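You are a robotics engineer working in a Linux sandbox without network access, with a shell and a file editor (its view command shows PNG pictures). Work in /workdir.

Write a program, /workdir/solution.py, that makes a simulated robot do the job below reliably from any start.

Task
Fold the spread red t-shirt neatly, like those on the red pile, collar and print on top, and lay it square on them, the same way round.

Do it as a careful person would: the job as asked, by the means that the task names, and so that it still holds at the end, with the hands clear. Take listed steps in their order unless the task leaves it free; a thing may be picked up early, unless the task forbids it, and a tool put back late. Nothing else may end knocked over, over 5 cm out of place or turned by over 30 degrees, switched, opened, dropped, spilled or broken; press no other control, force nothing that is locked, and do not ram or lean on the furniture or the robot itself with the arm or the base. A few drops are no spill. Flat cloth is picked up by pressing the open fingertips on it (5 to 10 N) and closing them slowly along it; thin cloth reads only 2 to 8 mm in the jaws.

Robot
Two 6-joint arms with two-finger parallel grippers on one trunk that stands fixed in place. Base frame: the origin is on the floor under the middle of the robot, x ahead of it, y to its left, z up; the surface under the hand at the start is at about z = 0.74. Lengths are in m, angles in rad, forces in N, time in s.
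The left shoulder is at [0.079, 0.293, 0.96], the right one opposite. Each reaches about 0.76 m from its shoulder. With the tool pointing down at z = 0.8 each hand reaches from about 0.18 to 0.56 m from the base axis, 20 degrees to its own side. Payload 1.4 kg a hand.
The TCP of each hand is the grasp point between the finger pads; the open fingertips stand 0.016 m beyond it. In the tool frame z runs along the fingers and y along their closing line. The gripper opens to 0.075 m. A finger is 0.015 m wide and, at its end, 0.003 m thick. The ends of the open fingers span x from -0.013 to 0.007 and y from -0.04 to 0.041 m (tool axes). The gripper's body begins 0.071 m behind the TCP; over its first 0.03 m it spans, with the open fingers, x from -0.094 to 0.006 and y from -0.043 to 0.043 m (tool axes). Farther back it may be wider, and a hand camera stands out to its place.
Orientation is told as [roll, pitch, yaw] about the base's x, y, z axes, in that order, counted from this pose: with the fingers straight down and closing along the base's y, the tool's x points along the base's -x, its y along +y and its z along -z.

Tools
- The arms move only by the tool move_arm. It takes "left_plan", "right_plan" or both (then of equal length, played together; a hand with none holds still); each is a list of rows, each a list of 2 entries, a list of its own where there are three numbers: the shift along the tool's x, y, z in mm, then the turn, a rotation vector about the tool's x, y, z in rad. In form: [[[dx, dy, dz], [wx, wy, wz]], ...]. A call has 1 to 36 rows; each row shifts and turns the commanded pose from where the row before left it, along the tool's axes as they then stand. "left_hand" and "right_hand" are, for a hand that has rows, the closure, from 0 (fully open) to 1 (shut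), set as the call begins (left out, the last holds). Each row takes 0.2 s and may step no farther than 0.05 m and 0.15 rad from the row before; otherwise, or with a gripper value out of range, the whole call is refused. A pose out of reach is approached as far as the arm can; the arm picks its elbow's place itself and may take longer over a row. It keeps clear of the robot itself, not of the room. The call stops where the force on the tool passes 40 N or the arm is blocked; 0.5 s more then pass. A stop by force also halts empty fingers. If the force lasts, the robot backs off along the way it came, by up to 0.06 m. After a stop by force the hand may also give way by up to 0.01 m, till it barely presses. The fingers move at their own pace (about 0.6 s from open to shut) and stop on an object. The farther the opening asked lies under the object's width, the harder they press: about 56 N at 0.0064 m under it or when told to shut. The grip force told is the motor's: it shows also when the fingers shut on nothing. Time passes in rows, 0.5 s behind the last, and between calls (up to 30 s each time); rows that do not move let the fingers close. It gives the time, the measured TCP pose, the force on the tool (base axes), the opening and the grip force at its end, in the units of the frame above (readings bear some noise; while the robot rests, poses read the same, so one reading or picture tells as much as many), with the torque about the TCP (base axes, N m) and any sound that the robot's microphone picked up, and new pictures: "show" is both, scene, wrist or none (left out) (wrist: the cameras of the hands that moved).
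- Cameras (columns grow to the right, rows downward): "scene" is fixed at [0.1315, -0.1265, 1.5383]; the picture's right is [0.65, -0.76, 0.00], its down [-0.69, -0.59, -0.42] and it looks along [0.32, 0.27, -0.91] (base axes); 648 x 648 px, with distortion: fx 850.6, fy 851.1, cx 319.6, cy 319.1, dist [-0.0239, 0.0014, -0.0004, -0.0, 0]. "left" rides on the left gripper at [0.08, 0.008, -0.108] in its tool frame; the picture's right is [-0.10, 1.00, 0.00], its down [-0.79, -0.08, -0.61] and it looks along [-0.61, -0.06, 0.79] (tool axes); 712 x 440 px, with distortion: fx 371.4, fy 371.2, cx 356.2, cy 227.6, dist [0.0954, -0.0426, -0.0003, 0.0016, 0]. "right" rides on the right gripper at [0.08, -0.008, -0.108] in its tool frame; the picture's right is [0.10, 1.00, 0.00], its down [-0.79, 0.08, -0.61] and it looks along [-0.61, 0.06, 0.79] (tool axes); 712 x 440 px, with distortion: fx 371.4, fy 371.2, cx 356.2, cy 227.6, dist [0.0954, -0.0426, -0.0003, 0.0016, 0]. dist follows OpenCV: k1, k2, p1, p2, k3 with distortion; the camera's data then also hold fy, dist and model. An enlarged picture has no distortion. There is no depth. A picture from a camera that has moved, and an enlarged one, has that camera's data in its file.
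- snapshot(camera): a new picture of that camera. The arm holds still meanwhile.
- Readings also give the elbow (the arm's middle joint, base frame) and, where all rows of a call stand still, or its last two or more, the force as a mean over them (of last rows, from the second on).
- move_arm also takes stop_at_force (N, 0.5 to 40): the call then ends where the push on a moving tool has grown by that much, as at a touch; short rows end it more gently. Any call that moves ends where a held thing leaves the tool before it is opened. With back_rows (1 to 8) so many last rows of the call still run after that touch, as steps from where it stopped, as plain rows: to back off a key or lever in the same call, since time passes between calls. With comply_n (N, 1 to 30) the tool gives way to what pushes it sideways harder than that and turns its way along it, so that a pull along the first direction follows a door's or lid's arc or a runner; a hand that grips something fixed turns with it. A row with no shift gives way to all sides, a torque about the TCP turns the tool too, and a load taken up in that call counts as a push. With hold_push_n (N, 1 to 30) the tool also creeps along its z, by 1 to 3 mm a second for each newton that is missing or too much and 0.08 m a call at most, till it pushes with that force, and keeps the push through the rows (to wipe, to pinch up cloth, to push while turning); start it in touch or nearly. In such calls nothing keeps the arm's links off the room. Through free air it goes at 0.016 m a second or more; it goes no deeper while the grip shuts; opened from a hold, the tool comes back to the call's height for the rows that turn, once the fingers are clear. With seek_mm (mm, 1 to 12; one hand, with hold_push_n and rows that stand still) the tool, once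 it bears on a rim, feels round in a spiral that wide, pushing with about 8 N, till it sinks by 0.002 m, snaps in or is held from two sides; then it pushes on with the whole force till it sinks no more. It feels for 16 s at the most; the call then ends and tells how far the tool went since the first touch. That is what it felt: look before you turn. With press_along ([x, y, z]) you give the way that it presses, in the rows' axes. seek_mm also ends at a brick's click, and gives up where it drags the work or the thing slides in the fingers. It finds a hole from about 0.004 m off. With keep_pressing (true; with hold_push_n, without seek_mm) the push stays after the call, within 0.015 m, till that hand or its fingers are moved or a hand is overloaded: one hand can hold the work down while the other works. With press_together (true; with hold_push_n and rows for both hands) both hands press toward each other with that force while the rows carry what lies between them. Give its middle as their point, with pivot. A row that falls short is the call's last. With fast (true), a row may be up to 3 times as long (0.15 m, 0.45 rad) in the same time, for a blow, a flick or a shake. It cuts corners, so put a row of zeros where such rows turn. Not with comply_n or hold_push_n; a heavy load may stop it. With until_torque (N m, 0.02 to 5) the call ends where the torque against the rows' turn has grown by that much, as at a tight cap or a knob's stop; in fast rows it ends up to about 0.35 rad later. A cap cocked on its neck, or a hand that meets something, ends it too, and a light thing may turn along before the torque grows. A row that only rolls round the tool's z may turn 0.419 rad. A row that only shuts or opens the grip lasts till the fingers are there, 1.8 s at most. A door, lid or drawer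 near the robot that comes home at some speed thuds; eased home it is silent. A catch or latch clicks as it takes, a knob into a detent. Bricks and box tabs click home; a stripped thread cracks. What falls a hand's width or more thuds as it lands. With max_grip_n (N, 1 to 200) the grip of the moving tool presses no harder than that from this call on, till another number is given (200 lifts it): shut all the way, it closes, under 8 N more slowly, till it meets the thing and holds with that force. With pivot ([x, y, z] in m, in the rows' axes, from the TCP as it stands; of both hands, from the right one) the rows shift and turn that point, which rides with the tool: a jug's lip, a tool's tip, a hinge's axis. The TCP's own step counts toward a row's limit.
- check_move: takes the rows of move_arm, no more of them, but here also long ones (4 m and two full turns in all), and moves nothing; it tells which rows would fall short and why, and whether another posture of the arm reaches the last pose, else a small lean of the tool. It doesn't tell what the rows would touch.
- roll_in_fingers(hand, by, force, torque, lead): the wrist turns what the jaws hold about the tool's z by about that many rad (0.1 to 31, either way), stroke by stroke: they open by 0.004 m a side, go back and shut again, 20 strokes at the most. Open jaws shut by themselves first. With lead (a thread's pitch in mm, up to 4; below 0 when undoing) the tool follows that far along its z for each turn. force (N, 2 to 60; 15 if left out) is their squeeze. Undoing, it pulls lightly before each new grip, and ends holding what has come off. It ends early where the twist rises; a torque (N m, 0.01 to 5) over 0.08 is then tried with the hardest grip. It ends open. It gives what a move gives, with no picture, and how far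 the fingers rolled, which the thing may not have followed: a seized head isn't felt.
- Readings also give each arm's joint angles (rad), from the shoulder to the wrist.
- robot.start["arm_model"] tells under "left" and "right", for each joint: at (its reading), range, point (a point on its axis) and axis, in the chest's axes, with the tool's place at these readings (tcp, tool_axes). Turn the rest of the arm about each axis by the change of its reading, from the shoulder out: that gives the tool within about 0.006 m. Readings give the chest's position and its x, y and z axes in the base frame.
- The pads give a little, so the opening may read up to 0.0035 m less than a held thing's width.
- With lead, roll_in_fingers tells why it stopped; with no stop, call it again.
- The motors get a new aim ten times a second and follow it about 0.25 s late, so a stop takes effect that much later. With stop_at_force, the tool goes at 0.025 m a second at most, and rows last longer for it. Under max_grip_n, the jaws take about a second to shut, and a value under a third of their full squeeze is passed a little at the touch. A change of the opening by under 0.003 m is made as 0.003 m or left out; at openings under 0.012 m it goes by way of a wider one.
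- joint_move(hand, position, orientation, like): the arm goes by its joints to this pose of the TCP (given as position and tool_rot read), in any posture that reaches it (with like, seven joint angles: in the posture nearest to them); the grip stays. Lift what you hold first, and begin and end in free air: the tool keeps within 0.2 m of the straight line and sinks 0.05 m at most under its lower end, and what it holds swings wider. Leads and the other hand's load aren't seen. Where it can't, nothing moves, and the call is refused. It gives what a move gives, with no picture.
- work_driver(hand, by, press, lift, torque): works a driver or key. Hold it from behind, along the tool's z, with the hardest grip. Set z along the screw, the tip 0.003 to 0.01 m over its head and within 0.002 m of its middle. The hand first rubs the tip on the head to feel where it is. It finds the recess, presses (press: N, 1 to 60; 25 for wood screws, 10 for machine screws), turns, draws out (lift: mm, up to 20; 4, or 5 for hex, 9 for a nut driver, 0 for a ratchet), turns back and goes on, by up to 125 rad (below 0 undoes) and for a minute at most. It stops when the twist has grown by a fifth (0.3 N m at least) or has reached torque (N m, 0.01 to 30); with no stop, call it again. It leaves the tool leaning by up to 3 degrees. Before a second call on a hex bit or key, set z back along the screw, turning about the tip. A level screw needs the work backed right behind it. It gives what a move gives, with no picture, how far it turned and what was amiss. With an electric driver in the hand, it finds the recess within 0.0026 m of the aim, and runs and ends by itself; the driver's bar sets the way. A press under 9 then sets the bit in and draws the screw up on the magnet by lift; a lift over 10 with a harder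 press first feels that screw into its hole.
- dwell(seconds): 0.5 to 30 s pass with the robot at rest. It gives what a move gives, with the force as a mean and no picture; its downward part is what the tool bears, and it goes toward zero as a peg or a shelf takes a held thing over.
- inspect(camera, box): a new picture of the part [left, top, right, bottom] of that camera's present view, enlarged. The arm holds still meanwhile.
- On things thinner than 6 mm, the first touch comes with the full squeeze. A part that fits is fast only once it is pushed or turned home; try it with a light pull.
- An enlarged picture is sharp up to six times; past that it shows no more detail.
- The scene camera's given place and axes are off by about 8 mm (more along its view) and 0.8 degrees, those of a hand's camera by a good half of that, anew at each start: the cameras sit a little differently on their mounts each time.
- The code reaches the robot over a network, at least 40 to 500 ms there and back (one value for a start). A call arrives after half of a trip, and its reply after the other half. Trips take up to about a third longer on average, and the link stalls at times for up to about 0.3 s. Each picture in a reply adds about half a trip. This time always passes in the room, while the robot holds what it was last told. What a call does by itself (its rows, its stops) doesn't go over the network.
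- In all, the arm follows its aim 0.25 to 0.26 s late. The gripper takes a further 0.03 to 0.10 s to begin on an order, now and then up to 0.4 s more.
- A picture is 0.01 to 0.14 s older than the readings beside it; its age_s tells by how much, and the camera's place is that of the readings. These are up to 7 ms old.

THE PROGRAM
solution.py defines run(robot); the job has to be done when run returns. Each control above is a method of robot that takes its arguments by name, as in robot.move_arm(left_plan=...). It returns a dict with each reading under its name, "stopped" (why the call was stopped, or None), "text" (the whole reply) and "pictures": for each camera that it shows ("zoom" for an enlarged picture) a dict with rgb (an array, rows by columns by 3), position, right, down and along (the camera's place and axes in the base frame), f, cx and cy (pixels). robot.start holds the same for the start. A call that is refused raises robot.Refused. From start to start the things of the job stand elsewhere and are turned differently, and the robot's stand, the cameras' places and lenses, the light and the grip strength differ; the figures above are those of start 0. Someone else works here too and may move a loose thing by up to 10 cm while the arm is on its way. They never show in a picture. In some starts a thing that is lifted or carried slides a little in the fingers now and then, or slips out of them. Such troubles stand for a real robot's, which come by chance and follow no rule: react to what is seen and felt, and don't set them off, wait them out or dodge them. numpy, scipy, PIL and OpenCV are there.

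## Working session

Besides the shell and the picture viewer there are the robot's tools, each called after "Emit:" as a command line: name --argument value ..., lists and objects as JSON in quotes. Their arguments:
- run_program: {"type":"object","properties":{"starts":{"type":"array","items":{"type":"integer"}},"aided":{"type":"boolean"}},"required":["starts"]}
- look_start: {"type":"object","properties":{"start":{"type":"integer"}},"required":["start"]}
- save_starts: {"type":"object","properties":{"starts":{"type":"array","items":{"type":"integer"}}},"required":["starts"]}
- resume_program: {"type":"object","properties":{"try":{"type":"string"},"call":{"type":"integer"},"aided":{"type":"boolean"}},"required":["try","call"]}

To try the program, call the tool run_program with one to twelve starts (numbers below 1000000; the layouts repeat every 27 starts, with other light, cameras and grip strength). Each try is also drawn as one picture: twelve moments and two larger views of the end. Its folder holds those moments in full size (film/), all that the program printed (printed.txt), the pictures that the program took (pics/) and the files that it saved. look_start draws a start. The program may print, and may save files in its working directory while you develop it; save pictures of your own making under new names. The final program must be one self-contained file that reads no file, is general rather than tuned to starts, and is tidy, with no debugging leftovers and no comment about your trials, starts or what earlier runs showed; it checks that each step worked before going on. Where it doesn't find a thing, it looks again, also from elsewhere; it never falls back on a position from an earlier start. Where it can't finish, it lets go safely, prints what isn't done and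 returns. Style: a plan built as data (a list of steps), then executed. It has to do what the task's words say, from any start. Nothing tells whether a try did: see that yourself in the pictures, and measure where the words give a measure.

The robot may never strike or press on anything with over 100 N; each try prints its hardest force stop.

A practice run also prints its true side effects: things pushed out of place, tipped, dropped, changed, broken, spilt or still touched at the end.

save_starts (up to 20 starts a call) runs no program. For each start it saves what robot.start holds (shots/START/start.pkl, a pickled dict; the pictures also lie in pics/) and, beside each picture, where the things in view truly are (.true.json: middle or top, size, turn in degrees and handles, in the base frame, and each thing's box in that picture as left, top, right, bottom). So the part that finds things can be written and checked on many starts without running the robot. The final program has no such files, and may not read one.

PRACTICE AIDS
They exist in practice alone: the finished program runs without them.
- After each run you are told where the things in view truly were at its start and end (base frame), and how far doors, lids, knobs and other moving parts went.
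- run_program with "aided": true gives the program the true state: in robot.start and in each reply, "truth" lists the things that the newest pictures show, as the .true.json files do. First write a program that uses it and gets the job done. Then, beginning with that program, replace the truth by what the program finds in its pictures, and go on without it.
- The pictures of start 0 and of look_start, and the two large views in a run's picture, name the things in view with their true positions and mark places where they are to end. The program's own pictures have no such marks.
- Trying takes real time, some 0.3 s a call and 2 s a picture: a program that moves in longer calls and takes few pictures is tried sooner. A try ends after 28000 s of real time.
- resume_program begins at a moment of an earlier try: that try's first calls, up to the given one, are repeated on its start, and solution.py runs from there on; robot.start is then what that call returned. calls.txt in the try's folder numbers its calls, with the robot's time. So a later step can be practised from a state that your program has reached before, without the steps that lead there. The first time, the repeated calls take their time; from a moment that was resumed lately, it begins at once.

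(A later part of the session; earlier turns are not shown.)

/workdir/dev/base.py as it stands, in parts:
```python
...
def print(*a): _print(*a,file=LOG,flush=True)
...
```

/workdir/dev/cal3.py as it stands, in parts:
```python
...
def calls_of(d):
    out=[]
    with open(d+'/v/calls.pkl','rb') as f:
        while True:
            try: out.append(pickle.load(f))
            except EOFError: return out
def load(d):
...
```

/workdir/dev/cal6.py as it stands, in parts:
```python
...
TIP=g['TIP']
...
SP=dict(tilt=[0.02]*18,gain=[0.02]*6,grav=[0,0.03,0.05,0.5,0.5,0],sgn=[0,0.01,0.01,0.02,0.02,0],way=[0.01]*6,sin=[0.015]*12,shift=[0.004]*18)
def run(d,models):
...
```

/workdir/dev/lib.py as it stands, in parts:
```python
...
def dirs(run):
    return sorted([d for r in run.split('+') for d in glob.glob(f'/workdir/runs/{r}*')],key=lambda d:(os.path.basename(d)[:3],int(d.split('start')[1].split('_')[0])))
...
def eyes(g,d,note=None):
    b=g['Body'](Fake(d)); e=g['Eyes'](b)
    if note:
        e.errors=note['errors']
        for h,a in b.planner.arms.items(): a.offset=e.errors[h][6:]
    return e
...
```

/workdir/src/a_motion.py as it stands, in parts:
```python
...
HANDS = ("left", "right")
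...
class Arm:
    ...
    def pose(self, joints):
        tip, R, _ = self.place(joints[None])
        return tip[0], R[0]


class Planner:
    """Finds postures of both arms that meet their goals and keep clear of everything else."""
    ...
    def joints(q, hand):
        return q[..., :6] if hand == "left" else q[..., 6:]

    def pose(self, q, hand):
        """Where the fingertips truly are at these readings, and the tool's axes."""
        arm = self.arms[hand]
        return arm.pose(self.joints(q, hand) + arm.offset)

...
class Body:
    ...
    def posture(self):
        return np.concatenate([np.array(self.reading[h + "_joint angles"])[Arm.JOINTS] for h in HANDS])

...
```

```bash
cd /workdir/dev && cat cal7.py; cat mock2.py | head -80; cat short.py; cat stage.py
```

```text
from cal6 import *
import cal6
O=list(cal6.OFF)
for d in dirs('031'):
    if str(no(d)) not in sys.argv[1]: continue
    line=[]; extra=''
    for name,off,terms in (('cart',O,['cart']),('cartonly',[1e-5]*6,['cart']),('cart small',[.005,.01,.01,.02,.02,.02],['cart']),('+way',O,['cart','way']),('+grav',O,['cart','grav']),('+sin',O,['cart','sin'])):
        SP['cart']=[.005]*3+[.05]*3; cal6.OFF[:]=off
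        out,_=run(d,{name:terms}); c,x,n,r=out[name]; line.append(f'{name}:{c:.0f}')
        if name=='cart': extra=f' L t{1000*x[12:15]} w{1000*x[15:18]} offs {1000*x[6:12]} mount {1000*x[:6]}\n      R t{1000*x[n+12:n+15]} w{1000*x[n+15:n+18]} offs {1000*x[n+6:n+12]} mount {1000*x[n:n+6]}  rms sight {1000*r[1].std():.1f} touch {1000*r[2].std():.1f}'
    print(no(d),' '.join(line),'\n    ',extra,flush=True)
# kinematic dry run with a fake, ideal Eyes
import sys,pickle,json,numpy as np,time
sys.path.insert(0,'dev')
from mock import Mock
src=open('solution.py').read()
for no in map(int,sys.argv[1:]):
    g={'__name__':'sol'}; exec(src,g); g['startno']=lambda:no
    m=Mock(no); T=m.start.pop('truth')+json.load(open(f'shots/{no%27}/pics/000_scene.true.json'))['things']
    t=[t for t in T if 'small' in t['name']][0]; c=np.array(t['own_corners']); hm=(c[0]+c[1])/2; u=np.array(t['neck'])-hm
    p=([t['centre'][:2] for t in T if 'folded' in t['name']]+[[0.332,-0.511]])[0]
    E=g['Eyes']; m.start['pictures']={}
    def search(self,views,e,reach,swing,others=()):
        if isinstance(e,g['Shirt']) and reach>0.3: return e.changed([hm[0],hm[1],np.arctan2(u[1],u[0]),*e.sizes])
        if isinstance(e,g['Packet']) and reach>0.25: return e.changed([*p,0,*e.sizes])
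        return e
    E.search=search; E.refine=lambda s,v,sh,*a,**k:(sh,1.0); E.calibrate=lambda s,v,sh,o:(sh,1.0); E.bare=lambda *a:0.0; E.astray=lambda *a:0.0; E.printed=lambda s,v,sh:0.002*isinstance(sh,g['Packet']); E.views=lambda s:[type('V',(),{'name':h}) for h in ('left','right')]
    PL=g['Planner']; _route=PL.route
    def route(self,way,q,stride):
        out=_route(self,way,q,stride)
        for h,go in way[-1].items():
            tip,R=self.pose(out[-1],h); e=np.linalg.norm(tip-go.tip); a=g['wrap'](g['attitude'](R)-go.angles)
            if (go.firm>=0.5 and e>0.003) or abs(a[0])>0.2 or (go.care[1]>10 and abs(a[1])>0.02): print('      !! miss',h,go.tip,round(e,4),a.round(2))
        for h,go in way[-1].items():
            a=g['attitude'](self.pose(out[-1],h)[1]); el=self.joints(out[-1],h)[2]
            if go.firm>=0.5 and (el<0.85 or np.abs(a-go.angles)[1:].max()>0.3): print('      !! strain',h,go.tip,'elbow',round(el,2),'att',a.round(2),'want',go.angles.round(2))
        B=[self.arms[h].place(self.joints(np.array(out),h))[2] for h in g['HANDS']]; r=g['RADII']
        d=(np.linalg.norm(B[0][:,:,None]-B[1][:,None],axis=-1)-r[:,None]-r[None]).min()
        if d<0.036: print('      !! arms near',round(d,3))
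        return out
    PL.route=route
    print('== start',no); t0=time.process_time(); g['run'](m); print('cpu',round(time.process_time()-t0,1),'sim',round(m.t))
# short.py RUN START 'step text' : compact log of a step
import sys,re,glob
run,no,step=sys.argv[1:4]
for n in no.split(','):
    d=glob.glob(f'/workdir/runs/{run}*start{n}')[0]; on=False; print('#####',n)
    for l in open(d+'/log.txt'):
        if l.startswith('==='): on=step in l; continue
        if not on or ('truth' in l and len(sys.argv)<5): continue
        l=re.sub(r'press_along=\[[^\]]*\] ?','',l); l=re.sub(r'np\.float64|array|show=\w+ ?','',l); l=re.sub(r'(\.\d{3})\d{2,}',r'\1',l)
        l=l.replace('hold_push_n','push').replace('_hand','').replace('[ ','[').replace(' ]',']'); l=re.sub(r' +',' ',l); l=re.sub(r'(g[\d.]+) [\d.]+',r'\1',l).replace(', ',' ')
        print(l.rstrip()[:210])
# stage.py RUN 'step text' what which(first|last) cols res box [cam]
from lib import *
run,step,what,which,cols,res,box=sys.argv[1:8]; cam=sys.argv[8] if len(sys.argv)>8 else 'scene'
box=[float(v) for v in box.split(',')]; res=float(res); ims=[]
for d in dirs(run):
    g=code(d+'/solution.py')
    for st in step.split('|'):
        cur=None; sel=[]
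        for nt in notes(d):
            if nt['what'].startswith('==='): cur=nt['what']
            elif st in cur and nt['what']==what: sel.append(nt)
        if not sel: continue
        for nt in (sel if which=='all' else [sel[0 if which=='first' else -1]]):
            e=eyes(g,d,nt); s=shape(g,nt['shapes'][0]); n=nt['n']
            while not os.path.exists(f'{d}/v/{n:03d}_{cam}.png'): n-=1
            v=[v for v in views(e,d,n) if v.name==cam][0]
            im,P=rect(v,s.values[:2],s.heading,box,np.mean(s.heights),res); im=bright(im)
            if not os.environ.get('BARE'):
                dist=s.distance(P.reshape(-1,2)).reshape(P.shape[:2]); edge=(np.abs(dist)<res*0.5)&((np.indices(dist.shape).sum(0)//3)%3==0); im[edge]=(0,255,255)
            for c in (-0.1075,0,0.1075):
                x=int((box[3]-c)/res); cv2.line(im,(x,0),(x,8),(255,0,0),1); cv2.line(im,(x,im.shape[0]-9),(x,im.shape[0]),(255,0,0),1)
            cv2.putText(im,f'{no(d)} #{n}',(3,22),0,.5,(255,255,0),2); ims.append(im)
tile(ims,int(cols))
```

```bash
cd /workdir/dev && cat > cal8.py <<'EOF'
from cal6 import *
import cal6
O=list(cal6.OFF)
# fit with free shift, then compare with the displacement of the TCP at the start posture
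rows=[]
for d in dirs('031'):
    if len(sys.argv)>1 and str(no(d)) not in sys.argv[1]: continue
    SP['cart']=[.02,.02,.02]+[1e-6]*3
    out,_=run(d,{'c':['cart']}); c,x,n,r=out['c']
    e=eyes(g,d); C=calls_of(d)
    for h,p in zip(HANDS,(x[:n],x[n:2*n])):
        arm=e.planner.arms[h]; q0=Planner.joints(e.body.posture(),h)
        t0,R0=arm.pose(q0); t1,R1=arm.pose(q0+p[6:12]); disp=(t1-R1@TIP)-(t0-R0@TIP)
        print(no(d),h[0],f'{c:.0f}','shift',1000*p[12:15],'disp',1000*disp,'sum',1000*(p[12:15]+disp),'offs',1000*p[6:12],flush=True)
        rows.append(np.r_[p[6:15],disp])
np.save(f'/tmp/cal8_{sys.argv[2]}.npy',rows)
EOF
(OMP_NUM_THREADS=1 python3 cal8.py 1110,1111,1112,1113,1114,1115 a > /tmp/a.txt 2>&1 &  OMP_NUM_THREADS=1 python3 cal8.py 1116,1117,1118,1119,1120,1121 b > /tmp/b.txt 2>&1; wait); cat /tmp/a.txt /tmp/b.txt
```

```text
1110 l 76 shift [17.9 -2.2 -1.9] disp [-14.2   6.6  -2.4] sum [ 3.7  4.5 -4.3] offs [ 9.2 -2.2 23.1 39.7 28.  -9.9]
1110 r 76 shift [14.5 -5.6 -1. ] disp [-11.2  -1.8  -1.1] sum [ 3.3 -7.3 -2.1] offs [ -4.2   7.5   6.   38.8 -33.7  17.8]
1111 l 62 shift [ 1.3  4.9 -0.4] disp [ 1.8 -4.  -1.8] sum [ 3.1  0.9 -2.3] offs [ 6.4 17.1 -9.9  4.   7.9 68.1]
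1111 r 62 shift [-2.8  3.6 -2. ] disp [ 3.8 -0.8 -1. ] sum [ 1.   2.8 -3. ] offs [-0.7  4.9 -4.6 -6.7 15.6  5.1]
1112 l 62 shift [-1.9 -3.6  1.5] disp [ 8.4  0.8 -5.5] sum [ 6.5 -2.8 -4. ] offs [  9.5  12.7  -0.9 -17.8  62.   35.8]
1112 r 62 shift [10.2  1.5 -0.5] disp [-5.7 -5.7 -2.5] sum [ 4.5 -4.2 -3. ] offs [ 3.2  9.6  2.4 28.  29.1 10.8]
1113 l 83 shift [22.3  1.8  0.2] disp [-16.5   9.1  -2.1] sum [ 5.8 10.9 -2. ] offs [ 1.5  8.8 12.8 67.1 -5.5 -8.9]
1113 r 83 shift [-19.3  -0.8   0.2] disp [19.7  8.8 -6.2] sum [ 0.4  8.  -6. ] offs [ -3.8   8.8   3.1 -91.2 -11.5  23.7]
1114 l 72 shift [-6.1 -0.8  1.7] disp [ 8.4 -0.8 -5.6] sum [ 2.4 -1.6 -3.9] offs [  2.4  13.9  -0.6 -33.9  18.1   3.4]
1114 r 72 shift [-1.   0.2  0.3] disp [ 3.9  1.  -3.6] sum [ 2.9  1.2 -3.3] offs [ -3.7   8.3   3.2 -18.6  -1.   -1.9]
1115 l 61 shift [ 2.1 -0.3 -0.4] disp [ 0.5  1.5 -4.1] sum [ 2.6  1.2 -4.5] offs [ -1.1   0.6  15.7 -13.3   4.3 -14.2]
1115 r 61 shift [ 2.4 -3.9  0. ] disp [-1.5  5.1 -2.4] sum [ 0.9  1.2 -2.3] offs [ -5.3   6.6   4.4  -7.3 -33.1  36.5]
1116 l 70 shift [-6.3 -0.1  3.3] disp [ 9.5 -0.8 -6.5] sum [ 3.2 -0.9 -3.2] offs [  1.   15.9   1.1 -40.3  15.4   3.2]
1116 r 70 shift [ 2.7  1.8 -0.8] disp [ 1.3 -3.3 -2.6] sum [ 4.  -1.5 -3.4] offs [ 4.   7.9  0.   2.9 28.2 -0.3]
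1117 l 87 shift [2.  0.7 0.6] disp [ 2.  -0.4 -4.5] sum [ 4.   0.3 -3.9] offs [ -4.   12.3   4.  -12.1  -8.1 -35. ]
1117 r 87 shift [12.9 -2.  -2.8] disp [-9.3 -4.3  0.2] sum [ 3.5 -6.4 -2.6] offs [ 2.1  8.  -0.8 45.1  0.4 -3.6]
1118 l 61 shift [21.5  0.5 -2. ] disp [-18.    7.8  -0.9] sum [ 3.4  8.3 -2.9] offs [ 8.1  7.8 10.1 69.8 21.5 -9.8]
1118 r 61 shift [16.6  1.  -4.2] disp [-14.9 -10.8   0.7] sum [ 1.7 -9.9 -3.5] offs [  0.3   2.5   7.1  67.2   2.6 -19.9]
1119 l 76 shift [-10.8   3.4   3.7] disp [  9.4 -10.4  -6.1] sum [-1.4 -7.1 -2.5] offs [ -2.6   7.6  11.  -71.5 -22.5 -41.5]
1119 r 76 shift [-7.2 -1.3  0.1] disp [ 9.7  1.1 -5.4] sum [ 2.5 -0.2 -5.3] offs [ -1.6   4.7   9.2 -50.4  -7.4  -0.4]
1120 l 65 shift [-0.8  1.   3.2] disp [ 0.8 -1.8 -7.3] sum [ 0.1 -0.8 -4.1] offs [ -6.7   4.9  23.8 -32.3 -19.9  -2.2]
1120 r 65 shift [13.6  1.5 -1.2] disp [-10.5  -8.   -1.5] sum [ 3.1 -6.6 -2.7] offs [ -6.5   7.7  10.   43.7 -23.1 -49.8]
1121 l 68 shift [14.6  3.6  0. ] disp [-8.4  6.8 -1.8] sum [ 6.2 10.3 -1.7] offs [ 7.4 16.1 -5.2 58.4 20.6 60.4]
1121 r 68 shift [-19.7   0.3  -0.5] disp [19.9  8.6 -3.3] sum [ 0.1  8.9 -3.7] offs [ -0.6  13.6 -15.8 -69.   24.7  32.8]
```

```bash
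cd /workdir/dev && cat > cal9.py <<'EOF'
from cal6 import *
import cal6
for d in dirs('031'):
    if str(no(d)) not in sys.argv[1]: continue
    line=[]
    for k in range(6):
        s=np.full((6,3),1e-7); s[k]=0.015; s[s<1e-6]=0
        SP['shift']=s.ravel()
        out,_=run(d,{'c':['shift']}); c,x,n,r=out['c']; line.append(f'{k}:{c:.0f}')
    print(no(d),*line,flush=True)
EOF
(OMP_NUM_THREADS=1 python3 cal9.py 1110,1113,1119 > /tmp/a.txt 2>&1 &  OMP_NUM_THREADS=1 python3 cal9.py 1118,1120,1121 > /tmp/b.txt 2>&1; wait); cat /tmp/a.txt /tmp/b.txt
python3 - <<'EOF'
import numpy as np
np.set_printoptions(precision=2,suppress=True,linewidth=200)
R=np.vstack([np.load('/tmp/cal8_a.npy'),np.load('/tmp/cal8_b.npy')])
A=np.c_[R[:,:6],np.ones(len(R))*0.001]
for k in range(3):
    c=np.linalg.lstsq(A,R[:,6+k],rcond=None)[0]; print('xyz'[k],c,'res',1000*(A@c-R[:,6+k]).std(),'sd',1000*R[:,6+k].std())
print('mean',1000*R.mean(0),'sd',1000*R.std(0))
import pickle
s=pickle.load(open('/workdir/shots/0/start.pkl','rb')); print(s['arm_model']['left'])
EOF
```

```text
1110 0:77 1:103 2:103 3:105 4:109 5:109
1113 0:84 1:109 2:167 3:151 4:115 5:117
1119 0:76 1:84 2:108 3:102 4:81 5:82
1118 0:63 1:87 2:99 3:91 4:97 5:96
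1120 0:66 1:69 2:84 3:78 4:76 5:79
1121 0:69 1:88 2:130 3:132 4:96 5:98
x [ 0.22  0.16  0.31  0.23 -0.04 -0.    0.63] res 0.920764475176813 sd 11.578637302688616
y [ 0.13  0.14 -0.06  0.   -0.01 -0.03 -0.55] res 2.2740542428624675 sd 2.4549349969300844
z [-0.04  0.37  0.2  -0.02  0.01  0.   -4.2 ] res 0.6548283022161365 sd 1.8336748716052675
mean [ 0.6   8.57  4.54  0.02  4.68  4.18  3.28  0.22 -0.12 -0.47  0.18 -3.21] sd [ 4.8   4.73  9.05 46.   22.44 28.07 11.58  2.45  1.83 10.57  5.76  2.19]
{'at': [0.37106, 0.3653, 0.0, 1.49767, 1.27357, 1.57062, 0.37106], 'range': [[-2.58309, 3.01942], [-1.53589, 2.05949], [0.0, 0.0], [0.03491, 3.05433], [-1.53589, 1.53589], [0.03491, 3.10669], [-2.05949, 2.05949]], 'point': [[0.06, 0.3, -0.0409], [0.0786, 0.2927, 0.0], [0.0786, 0.2927, 0.0], [0.1665, 0.2585, 0.2466], [0.4013, 0.1672, 0.2334], [0.4384, 0.1527, 0.1596], [0.4018, 0.167, 0.1241]], 'axis': [[0.0, 0.0, -1.0], [0.3627, 0.9319, 0.0], [0.0, 0.0, 0.0], [0.3627, 0.9319, 0.0], [0.3627, 0.9319, 0.0], [0.9319, -0.3627, 0.005], [-0.0046, 0.002, 1.0]], 'slides': [False, False, False, False, False, False, False], 'tcp': [0.3584, 0.1667, -0.0071], 'tool_axes': [[-1.0, 0.0002, -0.0046], [0.0002, 1.0, -0.002], [0.0046, -0.002, -1.0]]}
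```

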